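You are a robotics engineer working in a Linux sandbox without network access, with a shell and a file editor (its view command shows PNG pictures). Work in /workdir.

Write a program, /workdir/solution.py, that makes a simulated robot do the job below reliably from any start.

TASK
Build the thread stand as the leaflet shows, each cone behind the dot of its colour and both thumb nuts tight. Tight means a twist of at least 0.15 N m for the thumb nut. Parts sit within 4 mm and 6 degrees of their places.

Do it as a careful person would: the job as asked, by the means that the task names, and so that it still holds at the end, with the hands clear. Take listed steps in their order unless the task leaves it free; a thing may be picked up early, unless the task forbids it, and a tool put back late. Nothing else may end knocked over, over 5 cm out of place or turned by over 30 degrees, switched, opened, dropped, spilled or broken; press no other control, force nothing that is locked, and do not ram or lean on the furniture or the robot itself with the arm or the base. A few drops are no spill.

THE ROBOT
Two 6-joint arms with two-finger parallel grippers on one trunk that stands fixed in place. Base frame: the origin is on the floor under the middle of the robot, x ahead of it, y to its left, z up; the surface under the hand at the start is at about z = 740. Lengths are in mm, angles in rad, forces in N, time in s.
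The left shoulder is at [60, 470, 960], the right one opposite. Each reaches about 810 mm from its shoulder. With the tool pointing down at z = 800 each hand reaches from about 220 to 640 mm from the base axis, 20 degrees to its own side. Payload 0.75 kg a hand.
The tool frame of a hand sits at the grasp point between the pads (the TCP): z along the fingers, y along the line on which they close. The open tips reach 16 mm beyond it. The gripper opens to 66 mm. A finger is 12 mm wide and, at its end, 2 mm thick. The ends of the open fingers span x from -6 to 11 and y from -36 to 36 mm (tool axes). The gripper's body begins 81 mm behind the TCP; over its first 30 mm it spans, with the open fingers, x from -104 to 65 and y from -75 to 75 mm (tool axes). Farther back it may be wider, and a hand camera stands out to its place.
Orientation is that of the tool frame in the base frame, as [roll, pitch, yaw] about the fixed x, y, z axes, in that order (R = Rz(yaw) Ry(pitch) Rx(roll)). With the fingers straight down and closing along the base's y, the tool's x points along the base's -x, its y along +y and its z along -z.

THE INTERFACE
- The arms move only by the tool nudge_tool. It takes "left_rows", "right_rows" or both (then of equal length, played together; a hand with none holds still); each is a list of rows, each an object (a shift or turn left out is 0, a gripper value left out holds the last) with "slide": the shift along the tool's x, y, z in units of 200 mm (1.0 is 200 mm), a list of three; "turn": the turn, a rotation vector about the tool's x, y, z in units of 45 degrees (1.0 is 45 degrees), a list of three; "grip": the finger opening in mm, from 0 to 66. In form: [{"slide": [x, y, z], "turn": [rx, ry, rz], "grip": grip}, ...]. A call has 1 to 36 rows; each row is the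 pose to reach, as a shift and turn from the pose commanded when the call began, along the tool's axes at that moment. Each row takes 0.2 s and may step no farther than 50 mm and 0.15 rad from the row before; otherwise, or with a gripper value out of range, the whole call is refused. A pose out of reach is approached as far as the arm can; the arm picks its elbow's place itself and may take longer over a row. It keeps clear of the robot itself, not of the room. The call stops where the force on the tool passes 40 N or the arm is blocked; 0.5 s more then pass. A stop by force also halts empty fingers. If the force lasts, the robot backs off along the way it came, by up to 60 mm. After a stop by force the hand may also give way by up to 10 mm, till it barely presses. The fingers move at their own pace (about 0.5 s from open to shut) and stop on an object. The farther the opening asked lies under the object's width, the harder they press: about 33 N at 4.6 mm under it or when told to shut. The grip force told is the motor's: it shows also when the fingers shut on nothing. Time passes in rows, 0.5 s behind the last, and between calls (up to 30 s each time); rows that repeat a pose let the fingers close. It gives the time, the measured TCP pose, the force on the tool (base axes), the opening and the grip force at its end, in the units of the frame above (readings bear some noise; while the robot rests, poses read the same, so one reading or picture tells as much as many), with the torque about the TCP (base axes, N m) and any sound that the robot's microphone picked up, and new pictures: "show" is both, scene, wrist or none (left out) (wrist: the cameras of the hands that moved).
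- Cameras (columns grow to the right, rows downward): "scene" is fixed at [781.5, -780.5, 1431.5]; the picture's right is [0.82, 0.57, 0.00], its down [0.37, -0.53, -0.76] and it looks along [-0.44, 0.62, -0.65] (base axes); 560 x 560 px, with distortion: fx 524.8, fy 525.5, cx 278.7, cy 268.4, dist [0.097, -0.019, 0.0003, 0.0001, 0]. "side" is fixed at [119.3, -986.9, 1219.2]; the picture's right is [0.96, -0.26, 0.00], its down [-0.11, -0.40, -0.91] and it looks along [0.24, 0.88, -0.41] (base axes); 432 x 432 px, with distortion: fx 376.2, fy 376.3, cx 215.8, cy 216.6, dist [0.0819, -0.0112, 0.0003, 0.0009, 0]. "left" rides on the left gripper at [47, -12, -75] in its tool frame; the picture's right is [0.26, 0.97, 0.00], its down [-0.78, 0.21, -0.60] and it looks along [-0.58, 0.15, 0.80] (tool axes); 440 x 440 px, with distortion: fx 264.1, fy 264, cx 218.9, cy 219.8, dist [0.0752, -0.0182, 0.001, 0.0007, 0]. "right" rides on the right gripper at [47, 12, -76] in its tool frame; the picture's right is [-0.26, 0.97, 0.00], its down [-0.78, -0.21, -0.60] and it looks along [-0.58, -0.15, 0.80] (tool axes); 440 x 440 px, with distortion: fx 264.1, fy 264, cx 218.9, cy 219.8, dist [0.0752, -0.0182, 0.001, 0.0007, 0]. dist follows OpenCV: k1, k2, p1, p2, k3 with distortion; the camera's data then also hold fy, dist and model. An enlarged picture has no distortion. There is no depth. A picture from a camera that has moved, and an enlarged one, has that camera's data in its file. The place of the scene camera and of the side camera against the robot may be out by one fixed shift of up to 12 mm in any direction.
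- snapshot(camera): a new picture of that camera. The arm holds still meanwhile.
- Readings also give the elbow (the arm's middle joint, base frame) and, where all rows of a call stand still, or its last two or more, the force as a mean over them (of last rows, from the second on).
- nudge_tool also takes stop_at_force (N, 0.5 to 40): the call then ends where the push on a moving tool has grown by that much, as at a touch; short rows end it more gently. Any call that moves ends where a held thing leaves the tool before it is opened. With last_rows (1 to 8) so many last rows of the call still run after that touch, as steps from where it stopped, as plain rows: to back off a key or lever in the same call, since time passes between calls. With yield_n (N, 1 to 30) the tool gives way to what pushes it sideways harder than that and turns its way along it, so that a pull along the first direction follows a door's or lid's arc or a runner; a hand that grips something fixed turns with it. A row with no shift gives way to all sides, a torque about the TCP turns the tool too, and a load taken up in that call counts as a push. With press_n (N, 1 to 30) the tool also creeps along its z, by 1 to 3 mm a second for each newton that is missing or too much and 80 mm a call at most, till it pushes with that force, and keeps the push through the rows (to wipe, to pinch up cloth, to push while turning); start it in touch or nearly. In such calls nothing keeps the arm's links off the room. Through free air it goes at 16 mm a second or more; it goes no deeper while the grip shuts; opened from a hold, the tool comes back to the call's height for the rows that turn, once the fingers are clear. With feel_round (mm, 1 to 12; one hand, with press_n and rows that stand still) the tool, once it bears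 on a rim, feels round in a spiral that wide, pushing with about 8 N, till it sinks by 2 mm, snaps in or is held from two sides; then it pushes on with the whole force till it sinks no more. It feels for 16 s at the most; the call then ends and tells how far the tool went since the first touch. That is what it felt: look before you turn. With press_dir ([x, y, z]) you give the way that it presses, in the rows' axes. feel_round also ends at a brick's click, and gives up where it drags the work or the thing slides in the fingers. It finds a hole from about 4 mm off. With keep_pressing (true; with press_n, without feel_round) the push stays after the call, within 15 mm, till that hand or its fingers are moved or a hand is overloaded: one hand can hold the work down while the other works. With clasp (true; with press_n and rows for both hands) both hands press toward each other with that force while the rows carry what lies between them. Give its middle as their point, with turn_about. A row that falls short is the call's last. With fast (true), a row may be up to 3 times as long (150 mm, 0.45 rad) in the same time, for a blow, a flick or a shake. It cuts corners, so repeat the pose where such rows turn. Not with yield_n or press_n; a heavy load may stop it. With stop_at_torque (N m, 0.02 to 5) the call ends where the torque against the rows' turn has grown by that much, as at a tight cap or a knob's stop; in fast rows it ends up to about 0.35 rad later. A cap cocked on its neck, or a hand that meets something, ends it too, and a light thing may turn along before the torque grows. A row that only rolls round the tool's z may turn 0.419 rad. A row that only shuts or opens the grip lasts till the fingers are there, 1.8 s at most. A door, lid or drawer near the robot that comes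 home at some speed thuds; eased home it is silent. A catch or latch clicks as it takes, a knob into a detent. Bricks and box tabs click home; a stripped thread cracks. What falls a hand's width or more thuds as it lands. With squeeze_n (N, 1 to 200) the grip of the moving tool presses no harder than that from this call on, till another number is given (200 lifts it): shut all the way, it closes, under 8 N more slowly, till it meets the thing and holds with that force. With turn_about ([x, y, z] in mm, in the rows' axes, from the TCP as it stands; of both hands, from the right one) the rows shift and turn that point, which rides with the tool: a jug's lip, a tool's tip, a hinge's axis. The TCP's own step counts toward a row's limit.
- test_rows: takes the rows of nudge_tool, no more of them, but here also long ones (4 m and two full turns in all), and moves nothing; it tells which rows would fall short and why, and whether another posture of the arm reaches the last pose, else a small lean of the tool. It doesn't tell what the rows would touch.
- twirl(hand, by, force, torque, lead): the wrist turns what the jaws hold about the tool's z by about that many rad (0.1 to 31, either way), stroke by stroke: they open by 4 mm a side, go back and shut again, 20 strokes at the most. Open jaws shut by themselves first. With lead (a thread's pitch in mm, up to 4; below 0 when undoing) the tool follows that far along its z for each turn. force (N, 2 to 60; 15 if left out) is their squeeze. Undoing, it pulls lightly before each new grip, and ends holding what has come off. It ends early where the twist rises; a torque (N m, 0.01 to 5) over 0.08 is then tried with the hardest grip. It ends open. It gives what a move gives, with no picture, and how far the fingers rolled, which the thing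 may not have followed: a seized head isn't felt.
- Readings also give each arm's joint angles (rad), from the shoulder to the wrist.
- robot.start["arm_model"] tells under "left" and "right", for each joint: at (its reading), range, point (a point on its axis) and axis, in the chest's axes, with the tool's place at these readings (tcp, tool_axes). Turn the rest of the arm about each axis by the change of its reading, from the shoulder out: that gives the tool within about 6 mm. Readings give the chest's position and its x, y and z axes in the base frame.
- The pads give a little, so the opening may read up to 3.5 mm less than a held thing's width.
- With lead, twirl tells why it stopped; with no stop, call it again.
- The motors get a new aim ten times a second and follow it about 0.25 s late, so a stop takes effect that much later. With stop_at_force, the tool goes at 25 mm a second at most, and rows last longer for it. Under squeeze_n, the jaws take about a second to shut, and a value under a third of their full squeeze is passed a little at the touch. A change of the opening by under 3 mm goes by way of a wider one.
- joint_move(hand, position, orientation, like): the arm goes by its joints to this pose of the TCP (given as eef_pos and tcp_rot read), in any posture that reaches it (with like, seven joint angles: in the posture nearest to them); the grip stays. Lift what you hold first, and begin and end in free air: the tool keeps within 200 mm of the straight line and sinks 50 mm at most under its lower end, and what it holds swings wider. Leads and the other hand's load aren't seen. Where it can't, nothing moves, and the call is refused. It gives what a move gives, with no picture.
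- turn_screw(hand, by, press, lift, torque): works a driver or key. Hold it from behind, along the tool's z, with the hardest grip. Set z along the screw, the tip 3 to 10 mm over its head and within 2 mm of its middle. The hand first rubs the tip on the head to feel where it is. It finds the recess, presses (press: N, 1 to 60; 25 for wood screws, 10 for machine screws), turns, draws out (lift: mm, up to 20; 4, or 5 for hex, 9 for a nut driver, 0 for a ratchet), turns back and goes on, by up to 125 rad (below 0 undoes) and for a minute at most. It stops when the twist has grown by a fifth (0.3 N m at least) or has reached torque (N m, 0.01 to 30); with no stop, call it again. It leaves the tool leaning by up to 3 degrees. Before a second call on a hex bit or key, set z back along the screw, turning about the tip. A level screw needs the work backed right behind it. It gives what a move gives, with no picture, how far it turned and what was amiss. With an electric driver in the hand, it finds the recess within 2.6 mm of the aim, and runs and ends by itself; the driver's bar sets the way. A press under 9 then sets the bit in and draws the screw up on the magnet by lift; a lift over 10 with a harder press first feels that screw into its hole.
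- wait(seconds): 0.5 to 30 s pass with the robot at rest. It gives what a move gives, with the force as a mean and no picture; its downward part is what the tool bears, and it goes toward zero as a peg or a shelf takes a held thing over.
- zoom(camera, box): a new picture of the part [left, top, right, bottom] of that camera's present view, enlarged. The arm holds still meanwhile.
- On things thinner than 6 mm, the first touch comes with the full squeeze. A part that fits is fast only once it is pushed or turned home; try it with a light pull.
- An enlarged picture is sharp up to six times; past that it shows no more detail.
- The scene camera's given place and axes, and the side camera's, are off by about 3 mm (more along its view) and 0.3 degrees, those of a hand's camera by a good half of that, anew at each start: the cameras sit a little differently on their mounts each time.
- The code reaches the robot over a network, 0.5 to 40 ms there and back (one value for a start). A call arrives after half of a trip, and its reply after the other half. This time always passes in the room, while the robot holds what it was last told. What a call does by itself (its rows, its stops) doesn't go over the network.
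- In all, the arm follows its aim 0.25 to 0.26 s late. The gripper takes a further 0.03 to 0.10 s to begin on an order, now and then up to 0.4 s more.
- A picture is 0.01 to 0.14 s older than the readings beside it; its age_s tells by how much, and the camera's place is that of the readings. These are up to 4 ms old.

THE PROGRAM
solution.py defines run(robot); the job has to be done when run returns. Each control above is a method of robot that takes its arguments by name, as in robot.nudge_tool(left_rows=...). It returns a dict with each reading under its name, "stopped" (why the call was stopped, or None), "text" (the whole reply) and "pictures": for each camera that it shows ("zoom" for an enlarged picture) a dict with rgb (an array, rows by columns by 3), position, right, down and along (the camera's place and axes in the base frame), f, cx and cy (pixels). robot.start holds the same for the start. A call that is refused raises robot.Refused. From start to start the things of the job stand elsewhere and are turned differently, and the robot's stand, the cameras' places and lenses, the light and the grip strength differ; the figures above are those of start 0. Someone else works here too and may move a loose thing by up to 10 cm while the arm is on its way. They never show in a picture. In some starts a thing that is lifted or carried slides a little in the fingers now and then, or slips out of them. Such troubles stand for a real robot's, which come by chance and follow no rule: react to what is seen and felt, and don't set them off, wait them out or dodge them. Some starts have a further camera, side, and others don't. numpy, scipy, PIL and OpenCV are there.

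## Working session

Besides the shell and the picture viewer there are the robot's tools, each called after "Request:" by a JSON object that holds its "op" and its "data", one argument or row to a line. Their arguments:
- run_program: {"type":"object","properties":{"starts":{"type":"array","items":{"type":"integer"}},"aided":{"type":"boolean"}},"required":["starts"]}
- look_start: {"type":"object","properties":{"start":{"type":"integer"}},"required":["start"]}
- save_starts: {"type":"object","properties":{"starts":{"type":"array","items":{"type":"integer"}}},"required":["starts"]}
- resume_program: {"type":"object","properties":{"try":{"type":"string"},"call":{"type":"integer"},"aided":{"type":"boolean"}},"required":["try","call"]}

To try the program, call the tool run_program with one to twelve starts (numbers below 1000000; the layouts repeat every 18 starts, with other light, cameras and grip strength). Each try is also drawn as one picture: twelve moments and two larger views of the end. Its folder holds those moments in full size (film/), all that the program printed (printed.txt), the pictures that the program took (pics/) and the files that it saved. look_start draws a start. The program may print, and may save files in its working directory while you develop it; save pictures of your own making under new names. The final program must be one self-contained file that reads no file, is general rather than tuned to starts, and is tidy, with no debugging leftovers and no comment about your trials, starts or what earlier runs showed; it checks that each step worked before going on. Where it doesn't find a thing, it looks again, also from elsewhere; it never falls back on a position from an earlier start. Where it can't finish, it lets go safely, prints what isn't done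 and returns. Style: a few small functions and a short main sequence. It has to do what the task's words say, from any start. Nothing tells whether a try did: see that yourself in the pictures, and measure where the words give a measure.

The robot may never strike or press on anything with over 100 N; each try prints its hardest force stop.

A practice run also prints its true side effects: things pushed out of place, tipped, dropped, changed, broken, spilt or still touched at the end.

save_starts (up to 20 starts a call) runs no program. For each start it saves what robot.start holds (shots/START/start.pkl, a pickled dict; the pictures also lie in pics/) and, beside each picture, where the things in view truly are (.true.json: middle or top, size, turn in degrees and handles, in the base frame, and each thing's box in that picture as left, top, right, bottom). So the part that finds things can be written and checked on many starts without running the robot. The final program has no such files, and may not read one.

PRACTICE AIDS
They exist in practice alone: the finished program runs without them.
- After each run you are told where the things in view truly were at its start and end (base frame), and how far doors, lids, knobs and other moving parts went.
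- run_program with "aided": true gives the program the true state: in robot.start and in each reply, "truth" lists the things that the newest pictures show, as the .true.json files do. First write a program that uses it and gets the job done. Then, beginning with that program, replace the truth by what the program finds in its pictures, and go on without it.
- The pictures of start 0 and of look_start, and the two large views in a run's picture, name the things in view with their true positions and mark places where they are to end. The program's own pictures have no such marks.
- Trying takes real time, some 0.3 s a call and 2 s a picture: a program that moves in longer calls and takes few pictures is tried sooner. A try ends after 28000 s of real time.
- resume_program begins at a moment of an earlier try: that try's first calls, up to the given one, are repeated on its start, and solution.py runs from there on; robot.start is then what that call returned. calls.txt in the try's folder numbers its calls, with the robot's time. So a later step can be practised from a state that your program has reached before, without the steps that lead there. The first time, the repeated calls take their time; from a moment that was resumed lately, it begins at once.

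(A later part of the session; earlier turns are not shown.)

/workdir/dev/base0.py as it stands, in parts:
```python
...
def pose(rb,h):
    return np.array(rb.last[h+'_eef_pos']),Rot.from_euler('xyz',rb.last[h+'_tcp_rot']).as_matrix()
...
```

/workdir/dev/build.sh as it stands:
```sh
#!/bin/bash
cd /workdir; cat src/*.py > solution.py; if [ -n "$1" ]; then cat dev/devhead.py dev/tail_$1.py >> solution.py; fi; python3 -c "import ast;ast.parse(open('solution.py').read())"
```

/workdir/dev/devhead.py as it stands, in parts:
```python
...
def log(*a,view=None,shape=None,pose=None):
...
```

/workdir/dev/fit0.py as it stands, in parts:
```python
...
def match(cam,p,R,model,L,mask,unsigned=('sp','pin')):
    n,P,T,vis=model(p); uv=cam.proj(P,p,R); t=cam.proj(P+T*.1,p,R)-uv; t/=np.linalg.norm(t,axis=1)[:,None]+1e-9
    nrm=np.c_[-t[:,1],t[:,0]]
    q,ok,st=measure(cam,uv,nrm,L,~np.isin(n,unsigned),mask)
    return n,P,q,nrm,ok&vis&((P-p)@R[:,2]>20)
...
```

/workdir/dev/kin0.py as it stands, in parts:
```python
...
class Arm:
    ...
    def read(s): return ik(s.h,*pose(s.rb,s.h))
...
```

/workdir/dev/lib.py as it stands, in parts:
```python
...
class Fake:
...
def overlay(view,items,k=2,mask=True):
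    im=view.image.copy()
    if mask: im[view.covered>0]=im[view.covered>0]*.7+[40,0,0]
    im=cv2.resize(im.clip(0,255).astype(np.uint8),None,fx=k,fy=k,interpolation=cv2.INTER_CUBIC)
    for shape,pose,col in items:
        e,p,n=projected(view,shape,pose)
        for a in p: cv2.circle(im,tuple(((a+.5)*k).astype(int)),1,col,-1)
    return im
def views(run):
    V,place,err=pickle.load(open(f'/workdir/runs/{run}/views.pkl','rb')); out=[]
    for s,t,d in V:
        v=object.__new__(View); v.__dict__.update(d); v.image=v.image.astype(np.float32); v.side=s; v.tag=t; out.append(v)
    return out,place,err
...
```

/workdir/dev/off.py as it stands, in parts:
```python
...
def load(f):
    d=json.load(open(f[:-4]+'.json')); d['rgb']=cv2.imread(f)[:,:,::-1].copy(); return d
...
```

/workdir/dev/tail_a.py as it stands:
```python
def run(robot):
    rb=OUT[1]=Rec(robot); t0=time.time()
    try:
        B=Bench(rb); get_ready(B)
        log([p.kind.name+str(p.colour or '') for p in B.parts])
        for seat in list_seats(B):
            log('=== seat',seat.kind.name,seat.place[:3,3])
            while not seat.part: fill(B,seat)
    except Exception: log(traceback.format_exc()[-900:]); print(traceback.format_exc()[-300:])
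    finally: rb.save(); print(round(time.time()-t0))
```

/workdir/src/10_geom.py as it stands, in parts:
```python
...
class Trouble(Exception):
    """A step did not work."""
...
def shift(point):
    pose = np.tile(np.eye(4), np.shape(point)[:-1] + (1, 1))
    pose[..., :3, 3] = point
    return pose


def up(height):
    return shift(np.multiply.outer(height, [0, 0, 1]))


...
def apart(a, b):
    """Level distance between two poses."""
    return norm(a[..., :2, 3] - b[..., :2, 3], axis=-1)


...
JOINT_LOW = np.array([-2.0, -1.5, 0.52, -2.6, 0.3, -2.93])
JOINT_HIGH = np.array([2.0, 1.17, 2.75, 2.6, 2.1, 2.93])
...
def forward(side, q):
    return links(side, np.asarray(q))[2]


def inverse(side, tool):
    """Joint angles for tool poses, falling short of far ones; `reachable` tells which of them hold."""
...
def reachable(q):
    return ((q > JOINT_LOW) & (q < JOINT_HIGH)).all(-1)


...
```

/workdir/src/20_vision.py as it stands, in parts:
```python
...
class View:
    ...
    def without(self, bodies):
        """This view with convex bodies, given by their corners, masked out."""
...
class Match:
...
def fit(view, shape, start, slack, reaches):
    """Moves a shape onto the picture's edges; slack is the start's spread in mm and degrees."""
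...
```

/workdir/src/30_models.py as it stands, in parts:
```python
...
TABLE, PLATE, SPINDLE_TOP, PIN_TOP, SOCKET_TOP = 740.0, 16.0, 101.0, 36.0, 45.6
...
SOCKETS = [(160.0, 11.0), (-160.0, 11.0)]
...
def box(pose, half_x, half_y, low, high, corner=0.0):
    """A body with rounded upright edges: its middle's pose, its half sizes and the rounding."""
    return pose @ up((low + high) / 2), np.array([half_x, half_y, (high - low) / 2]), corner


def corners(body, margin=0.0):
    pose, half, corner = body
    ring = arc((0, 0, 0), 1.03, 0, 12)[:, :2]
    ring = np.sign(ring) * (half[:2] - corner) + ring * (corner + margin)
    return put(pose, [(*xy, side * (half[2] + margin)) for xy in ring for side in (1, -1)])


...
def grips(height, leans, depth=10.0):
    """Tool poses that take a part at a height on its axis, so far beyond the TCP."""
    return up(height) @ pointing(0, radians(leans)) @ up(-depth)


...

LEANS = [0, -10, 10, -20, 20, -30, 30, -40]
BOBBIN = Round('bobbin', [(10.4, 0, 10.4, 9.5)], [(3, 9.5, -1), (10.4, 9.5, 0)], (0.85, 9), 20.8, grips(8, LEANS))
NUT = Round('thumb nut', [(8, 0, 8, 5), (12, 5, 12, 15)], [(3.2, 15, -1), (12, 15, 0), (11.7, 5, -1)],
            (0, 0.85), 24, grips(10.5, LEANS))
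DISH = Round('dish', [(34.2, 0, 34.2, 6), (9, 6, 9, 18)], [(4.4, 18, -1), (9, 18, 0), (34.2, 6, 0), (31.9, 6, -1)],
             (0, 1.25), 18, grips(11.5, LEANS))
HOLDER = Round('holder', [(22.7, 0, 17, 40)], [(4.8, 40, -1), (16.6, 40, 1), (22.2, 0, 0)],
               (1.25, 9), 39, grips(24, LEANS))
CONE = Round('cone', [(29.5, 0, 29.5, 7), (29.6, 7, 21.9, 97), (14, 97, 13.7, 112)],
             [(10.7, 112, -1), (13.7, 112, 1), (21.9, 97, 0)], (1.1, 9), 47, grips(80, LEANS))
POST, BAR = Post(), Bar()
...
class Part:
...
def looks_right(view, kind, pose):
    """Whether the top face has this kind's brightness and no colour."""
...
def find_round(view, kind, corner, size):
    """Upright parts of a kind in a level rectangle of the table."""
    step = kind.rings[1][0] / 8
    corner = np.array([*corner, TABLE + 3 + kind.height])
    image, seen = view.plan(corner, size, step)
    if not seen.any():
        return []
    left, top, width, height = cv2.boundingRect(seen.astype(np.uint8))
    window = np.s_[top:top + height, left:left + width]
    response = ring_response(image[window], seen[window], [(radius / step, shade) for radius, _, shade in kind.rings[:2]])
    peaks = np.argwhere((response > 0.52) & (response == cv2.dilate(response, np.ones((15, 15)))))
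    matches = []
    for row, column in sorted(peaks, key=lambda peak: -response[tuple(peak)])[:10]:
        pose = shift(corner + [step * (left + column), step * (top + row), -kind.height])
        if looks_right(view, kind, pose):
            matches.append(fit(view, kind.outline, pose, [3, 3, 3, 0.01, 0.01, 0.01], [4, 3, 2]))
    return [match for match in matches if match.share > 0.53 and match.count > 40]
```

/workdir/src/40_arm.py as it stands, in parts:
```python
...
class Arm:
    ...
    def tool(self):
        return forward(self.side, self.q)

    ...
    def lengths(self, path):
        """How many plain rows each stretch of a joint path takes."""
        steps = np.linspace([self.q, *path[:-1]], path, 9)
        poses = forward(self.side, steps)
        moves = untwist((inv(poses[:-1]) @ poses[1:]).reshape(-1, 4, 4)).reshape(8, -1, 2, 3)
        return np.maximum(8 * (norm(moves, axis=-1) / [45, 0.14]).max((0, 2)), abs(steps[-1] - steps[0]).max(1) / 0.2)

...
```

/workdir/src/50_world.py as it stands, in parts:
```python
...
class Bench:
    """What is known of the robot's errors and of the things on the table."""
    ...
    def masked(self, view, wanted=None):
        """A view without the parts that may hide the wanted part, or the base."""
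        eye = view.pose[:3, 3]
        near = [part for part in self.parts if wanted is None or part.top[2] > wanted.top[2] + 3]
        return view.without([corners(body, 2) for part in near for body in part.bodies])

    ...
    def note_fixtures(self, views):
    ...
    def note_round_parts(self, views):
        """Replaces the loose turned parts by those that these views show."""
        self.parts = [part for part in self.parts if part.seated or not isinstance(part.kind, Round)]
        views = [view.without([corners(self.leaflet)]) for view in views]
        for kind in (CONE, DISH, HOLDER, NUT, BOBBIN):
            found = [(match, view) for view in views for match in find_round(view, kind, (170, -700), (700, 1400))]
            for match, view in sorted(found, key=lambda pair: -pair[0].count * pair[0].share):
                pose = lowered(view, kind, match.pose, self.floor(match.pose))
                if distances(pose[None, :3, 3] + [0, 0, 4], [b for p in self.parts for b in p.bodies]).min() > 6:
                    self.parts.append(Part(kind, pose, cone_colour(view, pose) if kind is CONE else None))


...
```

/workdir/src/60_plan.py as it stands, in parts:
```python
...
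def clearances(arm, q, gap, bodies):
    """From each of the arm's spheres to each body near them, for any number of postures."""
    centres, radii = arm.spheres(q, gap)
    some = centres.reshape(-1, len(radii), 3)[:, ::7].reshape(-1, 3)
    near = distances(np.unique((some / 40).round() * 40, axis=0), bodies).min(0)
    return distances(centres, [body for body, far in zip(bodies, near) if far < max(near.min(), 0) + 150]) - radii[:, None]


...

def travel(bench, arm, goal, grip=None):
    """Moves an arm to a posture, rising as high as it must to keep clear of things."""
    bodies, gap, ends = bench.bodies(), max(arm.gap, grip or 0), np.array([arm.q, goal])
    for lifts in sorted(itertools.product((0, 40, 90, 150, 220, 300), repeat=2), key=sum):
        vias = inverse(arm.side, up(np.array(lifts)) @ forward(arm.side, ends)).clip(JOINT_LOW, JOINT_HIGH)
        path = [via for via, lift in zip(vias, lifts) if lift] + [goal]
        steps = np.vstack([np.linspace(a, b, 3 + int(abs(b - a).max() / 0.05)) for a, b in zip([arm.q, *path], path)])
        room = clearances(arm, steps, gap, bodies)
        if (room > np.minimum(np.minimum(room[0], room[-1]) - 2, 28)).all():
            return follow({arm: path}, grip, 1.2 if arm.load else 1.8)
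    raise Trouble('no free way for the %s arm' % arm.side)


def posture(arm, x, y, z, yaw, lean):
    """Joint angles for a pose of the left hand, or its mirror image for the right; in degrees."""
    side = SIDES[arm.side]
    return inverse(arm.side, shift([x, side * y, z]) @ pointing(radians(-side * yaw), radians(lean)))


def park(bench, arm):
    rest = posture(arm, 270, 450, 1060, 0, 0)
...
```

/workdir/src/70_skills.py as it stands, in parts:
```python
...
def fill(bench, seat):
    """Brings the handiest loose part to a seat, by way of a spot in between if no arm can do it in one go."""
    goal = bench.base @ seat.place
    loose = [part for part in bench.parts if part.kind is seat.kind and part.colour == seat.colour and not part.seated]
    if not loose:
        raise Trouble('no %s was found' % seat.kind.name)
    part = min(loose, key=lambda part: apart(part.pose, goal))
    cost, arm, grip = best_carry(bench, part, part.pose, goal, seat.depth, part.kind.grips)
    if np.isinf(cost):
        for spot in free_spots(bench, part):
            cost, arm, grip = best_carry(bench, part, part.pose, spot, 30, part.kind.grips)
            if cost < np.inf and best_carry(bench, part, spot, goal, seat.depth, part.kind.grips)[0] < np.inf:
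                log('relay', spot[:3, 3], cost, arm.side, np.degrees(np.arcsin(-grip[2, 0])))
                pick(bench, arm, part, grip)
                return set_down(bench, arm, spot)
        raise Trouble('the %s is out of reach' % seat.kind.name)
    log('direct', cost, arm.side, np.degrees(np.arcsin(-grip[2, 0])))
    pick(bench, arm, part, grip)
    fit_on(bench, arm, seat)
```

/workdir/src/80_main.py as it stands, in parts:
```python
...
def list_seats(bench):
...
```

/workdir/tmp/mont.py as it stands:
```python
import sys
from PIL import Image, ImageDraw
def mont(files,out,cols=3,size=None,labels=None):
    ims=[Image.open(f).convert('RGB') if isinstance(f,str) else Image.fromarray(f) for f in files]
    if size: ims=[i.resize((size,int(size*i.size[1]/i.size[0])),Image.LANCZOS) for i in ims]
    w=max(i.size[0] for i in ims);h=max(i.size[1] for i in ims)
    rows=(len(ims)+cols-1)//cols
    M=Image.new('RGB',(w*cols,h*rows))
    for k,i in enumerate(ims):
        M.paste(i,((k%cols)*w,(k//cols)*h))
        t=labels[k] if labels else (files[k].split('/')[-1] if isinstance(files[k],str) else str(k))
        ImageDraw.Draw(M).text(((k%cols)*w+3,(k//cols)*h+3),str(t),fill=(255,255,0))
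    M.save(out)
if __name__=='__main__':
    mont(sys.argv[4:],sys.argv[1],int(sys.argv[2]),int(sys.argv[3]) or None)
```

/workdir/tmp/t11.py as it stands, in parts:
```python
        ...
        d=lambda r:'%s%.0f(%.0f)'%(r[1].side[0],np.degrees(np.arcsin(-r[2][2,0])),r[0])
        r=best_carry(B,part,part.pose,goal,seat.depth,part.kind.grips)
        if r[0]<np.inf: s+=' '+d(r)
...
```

```bash
cd /workdir && cat > tmp/t6.py <<'EOF'
exec(open('dev/lib.py').read())
n=0
V,pl,err=views(f'012_start{n}'); B=Bench(Fake(n)); B.place=pl
for v in V: v.pose=up(2)@v.pose
B.note_fixtures([v for v in V if v.tag in('survey','first')]); S=[v for v in V if v.tag=='tile']; B.note_round_parts(S)
print([(p.kind.name,p.colour,*p.pose[:3,3].round().astype(int).tolist()) for p in B.parts if p.kind in (CONE,HOLDER,BOBBIN)])
S=[v for v in S if v.side=='left']
mont([overlay(v,[(k.outline,m.pose,(255,0,255)) for k in (CONE,HOLDER) for m in find_round(v,k,(170,-700),(700,1400))]) for v in S[3:]],'tmp/a.png',6,260)
EOF
python3 tmp/t6.py
```

```text
[('cone', 'yellow', 484, 397, 746), ('cone', 'blue', 395, 302, 746), ('cone', 'green', 483, 302, 746), ('holder', None, 311, 272, 746), ('holder', None, 243, 414, 746), ('holder', None, 315, 378, 746), ('holder', None, 242, 305, 746), ('bobbin', None, 432, -226, 746)]
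```

View /workdir/tmp/a.png

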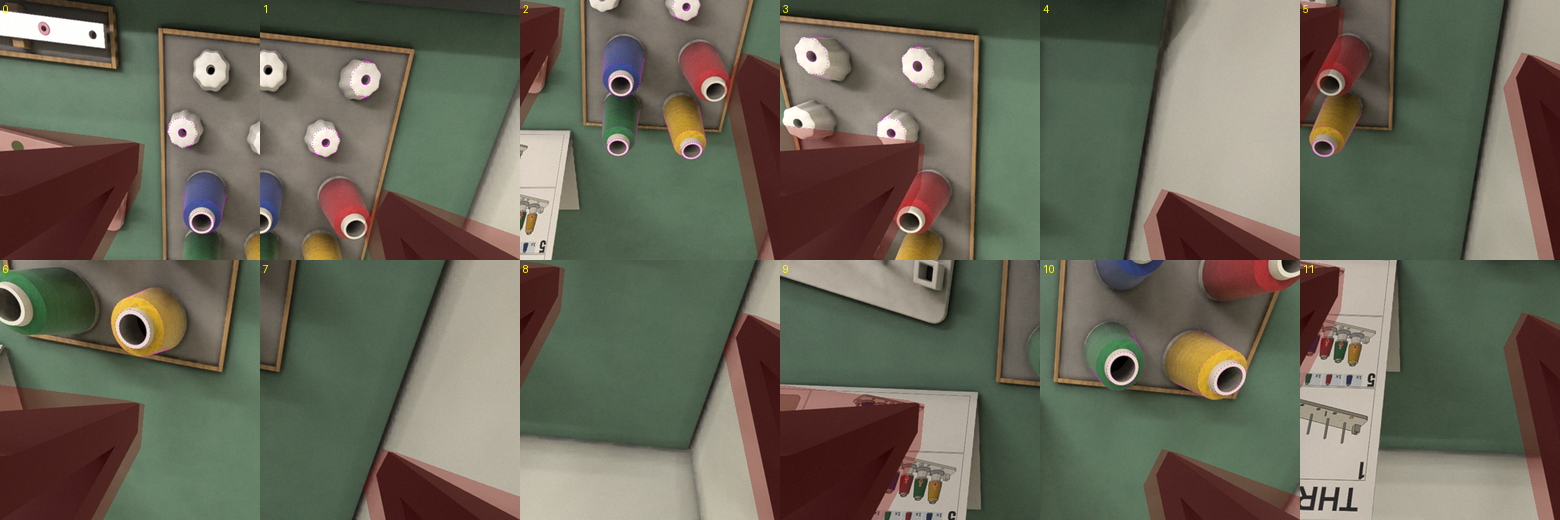

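```bash
cd /workdir && python3 - <<'EOF'
s=open('src/30_models.py').read()
s=s.replace("step = kind.rings[1][0] / 8","step = min(kind.rings[1][0] / 8, (kind.rings[1][0] - kind.rings[0][0]) / 2.6)")
a=s.index("    matches = []\n    for row, column in sorted(peaks")
s=s[:a]+'''    poses = [shift(corner + [step * (left + column), step * (top + row), -kind.height])
             for row, column in sorted(peaks, key=lambda peak: -response[tuple(peak)])[:10]]
    matches = [fit(view, kind.outline, pose, [3, 3, 3, 0.01, 0.01, 0.01], [4, 3, 2]) for pose in poses]
    for m,p in zip(matches,sorted(peaks, key=lambda peak: -response[tuple(peak)])): m.response=response[tuple(p)] #DEV
    return [match for match in matches if match.share > 0.53 and match.count > 40 and looks_right(view, kind, match.pose)]


'''
open('src/30_models.py','w').write(s)
EOF
cat > tmp/t6.py <<'EOF'
exec(open('dev/lib.py').read())
R={}
for n in (0,1,3,5,7,9,13,16):
    V,pl,err=views(f'012_start{n}'); B=Bench(Fake(n)); B.place=pl
    for v in V: v.pose=up(2)@v.pose
    B.note_fixtures([v for v in V if v.tag in('survey','first')]); S=[v for v in V if v.tag=='tile']; B.note_round_parts(S)
    print(n,''.join((p.colour or p.kind.name)[0] for p in B.parts))
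    for k in (CONE,HOLDER,DISH,NUT,BOBBIN):
        M=[m for v in S for m in find_round(v,k,(170,-700),(700,1400))]
        for p in B.parts:
            if p.kind is k: g=[m for m in M if apart(m.pose,p.pose)<12]; R.setdefault(k.name,[]).append((max(m.share for m in g),max(m.response for m in g),len(g)))
for k,x in R.items(): print(k,np.min(x,0),np.median(x,0))
EOF
python3 tmp/t6.py
```

```text
0 ppgybgrddddhhhhttb
1 ppgybrgddddhhhhtttb
3 ppgybrgddddhhhhttbb
5 ppgybgrddddhhhhttb
7 ppgbyrgddddhhhhhttb
9 ppgrybgddddhhhhttb
13 ppggybrddddhhhhttb
16 ppgrybgddddhhhhttbbb
cone [0.81 0.62 2.  ] [0.92 0.81 3.  ]
holder [0.54 0.67 1.  ] [0.81 0.97 3.  ]
dish [0.81 0.87 2.  ] [0.96 0.91 4.  ]
thumb nut [0.6 0.6 1. ] [0.94 0.85 4.  ]
bobbin [0.6  0.63 1.  ] [0.99 0.94 4.  ]
```

```bash
cd /workdir && python3 - <<'EOF'
s=open('src/30_models.py').read()
a=s.index("    poses = [shift(corner + [step * (left + column)")
s=s[:a]+'''    matches = []
    for row, column in sorted(peaks, key=lambda peak: -response[tuple(peak)])[:10]:
        pose = shift(corner + [step * (left + column), step * (top + row), -kind.height])
        match = fit(view, kind.outline, pose, [3, 3, 3, 0.01, 0.01, 0.01], [4, 3, 2])
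        if match.share * response[row, column] > 0.46 and match.count > 40 and looks_right(view, kind, match.pose):
            matches.append(match)
    return matches


'''
open('src/30_models.py','w').write(s)
EOF
python3 tmp/t11.py
```

```text
0 wall 630 ppgybgrddddhhhhttb 6s  r10(11) r0(2)>268,0>l0(6) r-20(6) r0(6) r0(6) l20(2) l-10(1) l0(0) l-10(1) l-30(3) l10(1) l0(0) l0(0) 1s
1 wall 675 ppgybrgddddhhhhttb 7s  r20(24) r0(2)>316,0>l0(6) r0(2)>316,0>l0(6) r-40(14) r0(7) l-20(2) l20(2) l0(0) l10(1) l20(2) l10(1) l0(0) l0(0) 1s
3 wall 685 ppgybrgddddhhhhttb 7s  r-20(20) r0(2)>328,0>l0(6) r-40(13) r-20(6) r-10(5) l-30(3) l-10(1) l0(0) l-10(0) l-30(3) l10(2) l0(0) l0(0) 1s
5 wall 670 ppgybgrddddhhhhttb 6s  l0(14) r-40(13)>340,0>l0(6) r-40(14) r-30(7) r-10(8) l-30(3) l10(2) l0(1) l0(0) l30(3) l-20(2) l0(0) l0(0) 1s
7 wall 725 ppgbyrgddddhhhhttb 6s  r30(26) r0(3)>232,0>l0(7) FAIL r-40(10) r-20(9) l10(2) l0(0) l0(0) l0(0) l-20(2) l0(0) l0(0) l0(0) 2s
9 wall 620 ppgrybgddddhhhhttb 6s  r10(13) r20(7) r-10(5) r-10(4) r0(7) l30(3) l10(2) l0(0) l0(0) l30(3) l10(1) l0(0) l0(0) 1s
13 wall 675 ppggybrddddhhhhttb 6s  r10(17) r0(2)>352,0>l0(7) r-40(20) r-10(5) r0(7) l10(2) l-10(1) l0(0) l0(0) l-20(2) l0(0) l0(0) l0(0) 1s
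16 wall 620 ppgrybgddddhhhhttbb 6s  l-20(28) r-40(14) r20(6) r0(4) r0(6) l-30(3) l10(2) l0(0) l-10(1) l30(3) l-20(2) l0(0) l0(0) 1s
```

```bash
cd /workdir && python3 - <<'EOF'
s=open('src/30_models.py').read()
s=s.replace("LEANS = [0, -10, 10, -20, 20, -30, 30, -40]","LEANS = [0, -10, 10, -20, 20, -30, 30, -40, 40, -50, 50, -60]")
open('src/30_models.py','w').write(s)
s=open('src/50_world.py').read()
s=s.replace("""            found = [(match, view) for view in views for match in find_round(view, kind, (170, -700), (700, 1400))]
""","""            found = [(match, view) for view in views
                     for match in find_round(self.masked(view), kind, (170, -700), (700, 1400))]
""")
s=s.replace("        eye = view.pose[:3, 3]\n        near =","        near =")
open('src/50_world.py','w').write(s)
for f in ('src/70_skills.py','tmp/t11.py'):
    s=open(f).read()
    s=s.replace("seat.depth, part.kind.grips)","seat.depth, part.kind.grips[:8])").replace("seat.depth,part.kind.grips)","seat.depth,part.kind.grips[:8])")
    open(f,'w').write(s)
EOF
python3 tmp/t11.py | grep -E "^(7|16)"; dev/build.sh a
```

```text
7 wall 725 ppgbyrgddddhhhhttb 6s  r30(26) r0(3)>232,0>l0(7) r50(15)>340,24>l0(6) r-40(10) r-20(9) l10(2) l0(0) l0(0) l0(0) l-20(2) l0(0) l0(0) l0(0) 2s
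16 wall 620 ppgrybgddddhhhhttbb 6s  l-20(28) r-40(14) r20(6) r0(4) r0(6) l-30(3) l10(2) l0(0) l-10(1) l30(3) l-20(2) l0(0) l0(0) 1s
```

Request:
{"op": "run_program", "data": {
  "starts": [0]
}}

```text
start 0: the program ran to its end; ended at 77 s after 105 calls; force stops 0; side effects: none; picture: runs/013_start0/film.png
truly, at the start (base frame, mm): thread stand base middle [381.0, 11.0, 790.0], turned -102.0 degrees; cone dish middle [489.0, -505.0, 749.0], turned 79.0 degrees; cone holder middle [248.0, 303.0, 766.0], turned -91.0 degrees; yellow overlock cone middle [490.0, 394.0, 802.0], turned -112.0 degrees; cone dish middle [252.0, -263.0, 755.0], turned -90.0 degrees; cone holder middle [250.0, 413.0, 766.0], turned -91.0 degrees; green overlock cone middle [487.0, 298.0, 802.0], turned -91.0 degrees; cone dish middle [353.0, -284.0, 755.0], turned 41.0 degrees; cone holder middle [316.0, 272.0, 766.0], turned 66.0 degrees; red overlock cone middle [402.0, 410.0, 802.0], turned -91.0 degrees; cone dish middle [595.0, -387.0, 749.0], turned -104.0 degrees; cone holder middle [321.0, 377.0, 766.0], turned 168.0 degrees; blue overlock cone middle [399.0, 300.0, 802.0], turned -91.0 degrees; thread guide bar middle [215.0, 14.0, 764.0], turned -92.0 degrees; square post middle [478.0, -268.0, 856.0], turned -90.0 degrees; square post middle [478.0, -368.0, 856.0], turned -90.0 degrees
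truly, at the end (base frame, mm): thread stand base middle [381.0, 11.0, 790.0], turned -102.0 degrees; cone dish middle [489.0, -505.0, 749.0], turned 79.0 degrees; cone holder middle [248.0, 303.0, 766.0], turned -91.0 degrees; yellow overlock cone middle [490.0, 394.0, 802.0], turned -112.0 degrees; cone dish middle [252.0, -263.0, 755.0], turned -90.0 degrees; cone holder middle [250.0, 413.0, 766.0], turned -91.0 degrees; green overlock cone middle [487.0, 298.0, 802.0], turned -91.0 degrees; cone dish middle [353.0, -284.0, 755.0], turned 41.0 degrees; cone holder middle [316.0, 272.0, 766.0], turned 66.0 degrees; red overlock cone middle [402.0, 410.0, 802.0], turned -91.0 degrees; cone dish middle [595.0, -387.0, 749.0], turned -104.0 degrees; cone holder middle [321.0, 377.0, 766.0], turned 168.0 degrees; blue overlock cone middle [399.0, 300.0, 802.0], turned -91.0 degrees; thread guide bar middle [215.0, 14.0, 764.0], turned -92.0 degrees; square post middle [478.0, -268.0, 856.0], turned -90.0 degrees; square post middle [478.0, -368.0, 856.0], turned -90.0 degrees
t)
                         ~~~~^^^^^^^^
  File "solution.py", line 1162, in fill
    pick(bench, arm, part, grip)
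    ~~~~^^^^^^^^^^^^^^^^^^^^^^^^
  File "solution.py", line 1055, in pick
    raise Trouble('the %s is not where it was' % kind.name)
<run_path>.Trouble: the bobbin is not where it was

116
```

```bash
cd /workdir && tail -n +19 runs/013_start0/out.txt | head -90
```

```text
102 65s post post guide bar coneyellow conered coneblue conegreen dish dish dish dish holder holder holder holder thumb nut thumb nut bobbin bobbin
102 65s === seat bobbin [ 0. -37. 16.]
102 65s direct 19.69 left 10.00
105 77s measure bobbin left 0.00 0 [-6.9 10.3 0. ] 0.00
105 77s Traceback (most recent call last): File "solution.py", line 1226, in run while not seat.part: fill(B,seat) ~~~~^^^^^^^^ File "solution.py", line 1162, in fill pick(bench, arm, part, grip) ~~~~^^^^^^^^^^^^^^^^^^^^^^^^ File "solution.py", line 1055, in pick raise Trouble('the %s is not where it was' % kind.name) <run_path>.Trouble: the bobbin is not where it was
```

```bash
cd /workdir && python3 - <<'EOF'
import pickle,numpy as np
d=pickle.load(open('tmp/bench16.pkl','rb')); print(d[0],[p[1][:3,3].round() for p in d[4] if p[0]=='bobbin'])
EOF
python3 tmp/mont.py tmp/a.png 1 300 runs/013_start0/m0105.jpg
```

```text
[409.54055924   7.06031607  -1.63025278] [array([ 604., -275.,  740.]), array([436., 165., 756.])]
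```

View /workdir/tmp/a.png

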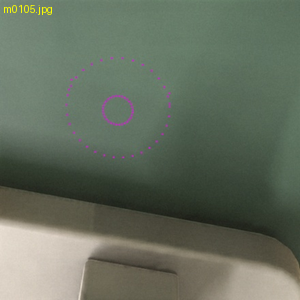

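```bash
cd /workdir && python3 - <<'EOF'
s=open('src/50_world.py').read()
s=s.replace("""        views = [view.without([corners(self.leaflet)]) for view in views]
""","""        sockets = [box(self.base @ shift([*at, 0]), 11, 11, PLATE, SOCKET_TOP) for at in SOCKETS]
        views = [view.without([corners(body, 2) for body in sockets + [self.leaflet]]) for view in views]
""")
open('src/50_world.py','w').write(s)
s=open('dev/tail_a.py').read()
s=s.replace("except Exception: log(traceback.format_exc()[-900:]); print(traceback.format_exc()[-300:])","except Exception as e: log(traceback.format_exc().replace('~','').replace('^','')[-500:]); print(repr(e))")
open('dev/tail_a.py','w').write(s)
EOF
dev/build.sh a
```

```text
(no output)
```

Request:
{"op": "run_program", "data": {
  "starts": [0]
}}

```text
start 0: the program ran to its end; ended at 66 s after 102 calls; force stops 0; side effects: none; picture: runs/014_start0/film.png
truly, at the start (base frame, mm): thread stand base middle [381.0, 11.0, 790.0], turned -102.0 degrees; cone dish middle [489.0, -505.0, 749.0], turned 79.0 degrees; cone holder middle [248.0, 303.0, 766.0], turned -91.0 degrees; yellow overlock cone middle [490.0, 394.0, 802.0], turned -112.0 degrees; cone dish middle [252.0, -263.0, 755.0], turned -90.0 degrees; cone holder middle [250.0, 413.0, 766.0], turned -91.0 degrees; green overlock cone middle [487.0, 298.0, 802.0], turned -91.0 degrees; cone dish middle [353.0, -284.0, 755.0], turned 41.0 degrees; cone holder middle [316.0, 272.0, 766.0], turned 66.0 degrees; red overlock cone middle [402.0, 410.0, 802.0], turned -91.0 degrees; cone dish middle [595.0, -387.0, 749.0], turned -104.0 degrees; cone holder middle [321.0, 377.0, 766.0], turned 168.0 degrees; blue overlock cone middle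 [399.0, 300.0, 802.0], turned -91.0 degrees; thread guide bar middle [215.0, 14.0, 764.0], turned -92.0 degrees; square post middle [478.0, -268.0, 856.0], turned -90.0 degrees; square post middle [478.0, -368.0, 856.0], turned -90.0 degrees
truly, at the end (base frame, mm): thread stand base middle [381.0, 11.0, 790.0], turned -102.0 degrees; cone dish middle [489.0, -505.0, 749.0], turned 79.0 degrees; cone holder middle [248.0, 303.0, 766.0], turned -91.0 degrees; yellow overlock cone middle [490.0, 394.0, 802.0], turned -112.0 degrees; cone dish middle [252.0, -263.0, 755.0], turned -90.0 degrees; cone holder middle [250.0, 413.0, 766.0], turned -91.0 degrees; green overlock cone middle [487.0, 298.0, 802.0], turned -91.0 degrees; cone dish middle [353.0, -284.0, 755.0], turned 41.0 degrees; cone holder middle [316.0, 272.0, 766.0], turned 66.0 degrees; red overlock cone middle [402.0, 410.0, 802.0], turned -91.0 degrees; cone dish middle [595.0, -387.0, 749.0], turned -104.0 degrees; cone holder middle [321.0, 377.0, 766.0], turned 168.0 degrees; blue overlock cone middle [399.0, 300.0, 802.0], turned -91.0 degrees; thread guide bar middle [215.0, 14.0, 764.0], turned -92.0 degrees; square post middle [478.0, -268.0, 856.0], turned -90.0 degrees; square post middle [478.0, -368.0, 856.0], turned -90.0 degrees
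Trouble('no free way for the right arm')
108
```

```bash
cd /workdir && tail -n +20 runs/014_start0/out.txt | head -70
```

```text
102 66s === seat bobbin [ 0. -37. 16.]
102 66s direct 11.34 right 10.00
102 66s Traceback (most recent call last): File "solution.py", line 1227, in run while not seat.part: fill(B,seat) File "solution.py", line 1163, in fill pick(bench, arm, part, grip) File "solution.py", line 1053, in pick travel(bench, arm, inverse(arm.side, part.pose @ grip @ up(-STANDOFF)), OPEN) File "solution.py", line 923, in travel raise Trouble('no free way for the %s arm' % arm.side) <run_path>.Trouble: no free way for the right arm
```

```bash
cd /workdir && python3 - <<'EOF'
s=open('src/60_plan.py').read()
a=s.index("def travel("); b=s.index("def posture")
s=s[:a]+'''def travel(bench, arm, goal, grip=None):
    """Moves an arm to a posture, rising as high as it must to keep clear of things."""
    bodies, gap, ends = bench.bodies(), max(arm.gap, grip or 0), forward(arm.side, [arm.q, goal])
    options = []
    for lifts in sorted(itertools.product((0, 50, 100, 150, 200, 300), repeat=2), key=sum):
        rise, fall = (inverse(arm.side, up(np.arange(50, lift + 1, 50)) @ end).clip(JOINT_LOW, JOINT_HIGH)
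                      for lift, end in zip(lifts, ends))
        path = [*rise, *fall[::-1], goal]
        steps = np.vstack([np.linspace(a, b, 3 + int(abs(b - a).max() / 0.05)) for a, b in zip([arm.q, *path], path)])
        room = clearances(arm, steps, gap, bodies)
        options.append((room[room < np.minimum(room[0], room[-1]) - 2].min(initial=99), path))
        if options[-1][0] > 30:
            break
    room, path = max(options, key=lambda option: option[0] - len(option[1]) / 10)
    if room < 4:
        raise Trouble('there is no free way for the %s arm' % arm.side)
    follow({arm: path}, grip, 0.6 if room < 20 else 1.2 if arm.load else 1.8)


'''+s[b:]
open('src/60_plan.py','w').write(s)
EOF
cat > dev/dry.py <<'EOF'
exec(open('/workdir/dev/lib.py').read())
KINDS={k.name:k for k in (BOBBIN,NUT,DISH,HOLDER,CONE,POST,BAR)}
def drybench(n):
    B=Bench(Fake(n)); B.colours=['blue','red','green','yellow']
    B.place,B.trays,B.fixtures,B.leaflet,P=pickle.load(open(f'/workdir/tmp/bench{n}.pkl','rb')); B.parts=[Part(KINDS[k],p,c) for k,p,c in P]; return B
TIME=[0]; LOGS=[]
def follow(paths,grip=None,pace=2.0,free=True):
    TIME[0]+=.7+.2*((np.max([a.lengths(p) for a,p in paths.items()],0)/pace).astype(int)+1).sum()
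    if pace==.6: LOGS.append('tight')
    for a,p in paths.items():
        if not reachable(p[-1]) and pace<.6: LOGS.append('UNREACH%s'%np.degrees(p[-1]).round())
        a.reading=np.array(p[-1]); a.gap=a.gap if grip is None else grip
LAST=[None]
def set_fingers(arms,grip):
    for a in arms: a.gap=grip or LAST[0].kind.width
def measure(bench,arm,part,*a,**k):
    LAST[0]=part; v=arm.start_view; v.pose=arm.tool@arm.mount; return v,Match(part.pose,1,100)
Bench.sight_base=lambda *a,**k:True
def log(*a,**k):
    if a[0] in('relay','direct','plan'): LOGS.append(' '.join(str(np.round(x)) if not isinstance(x,str) else x[0] for x in a).replace('.0',''))
EOF
cat > tmp/t12.py <<'EOF'
exec(open('dev/dry.py').read())
for n in (0,1,3,5,7,9,13):
    B=drybench(n); t=time.time(); TIME[0]=0; LOGS.clear()
    try:
        for seat in list_seats(B):
            while not seat.part: fill(B,seat)
    except Trouble as e: print(seat.kind.name,e)
    print(n,round(TIME[0]),round(time.time()-t),[l for l in LOGS if l[0] in 'tU'])
EOF
python3 tmp/t12.py; dev/build.sh a
```

```text
0 257 3 ['tight']
1 275 3 []
3 265 3 []
5 267 3 []
7 276 3 ['UNREACH[  62.   67.   41.  -39.   49. -112.]']
9 242 3 ['tight', 'tight']
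13 258 3 []
```

Request:
{"op": "run_program", "data": {
  "starts": [0]
}}

```text
start 0: the program ran to its end; ended at 82 s after 112 calls; force stops 0; side effects: stand bobbin is still touched; picture: runs/015_start0/film.png
truly, at the start (base frame, mm): thread stand base middle [381.0, 11.0, 790.0], turned -102.0 degrees; cone dish middle [489.0, -505.0, 749.0], turned 79.0 degrees; cone holder middle [248.0, 303.0, 766.0], turned -91.0 degrees; yellow overlock cone middle [490.0, 394.0, 802.0], turned -112.0 degrees; cone dish middle [252.0, -263.0, 755.0], turned -90.0 degrees; cone holder middle [250.0, 413.0, 766.0], turned -91.0 degrees; green overlock cone middle [487.0, 298.0, 802.0], turned -91.0 degrees; cone dish middle [353.0, -284.0, 755.0], turned 41.0 degrees; cone holder middle [316.0, 272.0, 766.0], turned 66.0 degrees; red overlock cone middle [402.0, 410.0, 802.0], turned -91.0 degrees; cone dish middle [595.0, -387.0, 749.0], turned -104.0 degrees; cone holder middle [321.0, 377.0, 766.0], turned 168.0 degrees; blue overlock cone middle [399.0, 300.0, 802.0], turned -91.0 degrees; thread guide bar middle [215.0, 14.0, 764.0], turned -92.0 degrees; square post middle [478.0, -268.0, 856.0], turned -90.0 degrees; square post middle [478.0, -368.0, 856.0], turned -90.0 degrees
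truly, at the end (base frame, mm): thread stand base middle [381.0, 11.0, 790.0], turned -102.0 degrees; cone dish middle [489.0, -505.0, 749.0], turned 79.0 degrees; cone holder middle [248.0, 303.0, 766.0], turned -91.0 degrees; yellow overlock cone middle [490.0, 394.0, 802.0], turned -112.0 degrees; cone dish middle [252.0, -263.0, 755.0], turned -90.0 degrees; cone holder middle [250.0, 413.0, 766.0], turned -91.0 degrees; green overlock cone middle [487.0, 298.0, 802.0], turned -91.0 degrees; cone dish middle [353.0, -284.0, 755.0], turned 41.0 degrees; cone holder middle [316.0, 272.0, 766.0], turned 66.0 degrees; red overlock cone middle [402.0, 410.0, 802.0], turned -91.0 degrees; cone dish middle [595.0, -387.0, 749.0], turned -104.0 degrees; cone holder middle [321.0, 377.0, 766.0], turned 168.0 degrees; blue overlock cone middle [399.0, 300.0, 802.0], turned -91.0 degrees; thread guide bar middle [215.0, 14.0, 764.0], turned -92.0 degrees; square post middle [478.0, -268.0, 856.0], turned -90.0 degrees; square post middle [478.0, -368.0, 856.0], turned -90.0 degrees
Trouble('the bobbin cannot be put there as it is held')
126
```

```bash
cd /workdir && tail -n +20 runs/015_start0/out.txt | head -64
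```

```text
102 65s === seat bobbin [ 0. -37. 16.]
102 65s direct 10.71 right 10.00
104 76s measure bobbin right 1.00 68 [-0.3 -1.2 3.1] 0.02
105 77s steer [-1.5 -6. -1.9]
106 78s steer [-0.6 -2.1 0.2]
107 79s steer [-0.6 -1.4 -2.2]
108 80s steer [ 0.3 -0.9 -0. ]
109 81s gap 19.10 33.30 [-0.8 0.6 -0.5]
110 81s measure bobbin right 0.98 47 [-1.4 -0.7 1.5] 0.02
110 81s hold [ 2.1 0.1 15.8] [-9.8 0. ] 19.10
112 82s measure bobbin right 0.85 40 [-1.1 -0.5 1.3] 1.36
112 82s hold [ 3.1 0.2 14.3] [-10.5 0.6] 19.10
112 82s line 1233, in run while not seat.part: fill(B,seat) File "solution.py", line 1170, in fill fit_on(bench, arm, seat) File "solution.py", line 1138, in fit_on place = seat.place @ best_turn(bench, arm, bench.base @ seat.place, seat.depth) File "solution.py", line 1096, in best_turn raise Trouble('the %s cannot be put there as it is held' % part.kind.name) <run_path>.Trouble: the bobbin cannot be put there as it is held
```

```bash
cd /workdir && python3 tmp/mont.py tmp/a.png 3 400 runs/015_start0/m*.jpg
```

```text
(no output)
```

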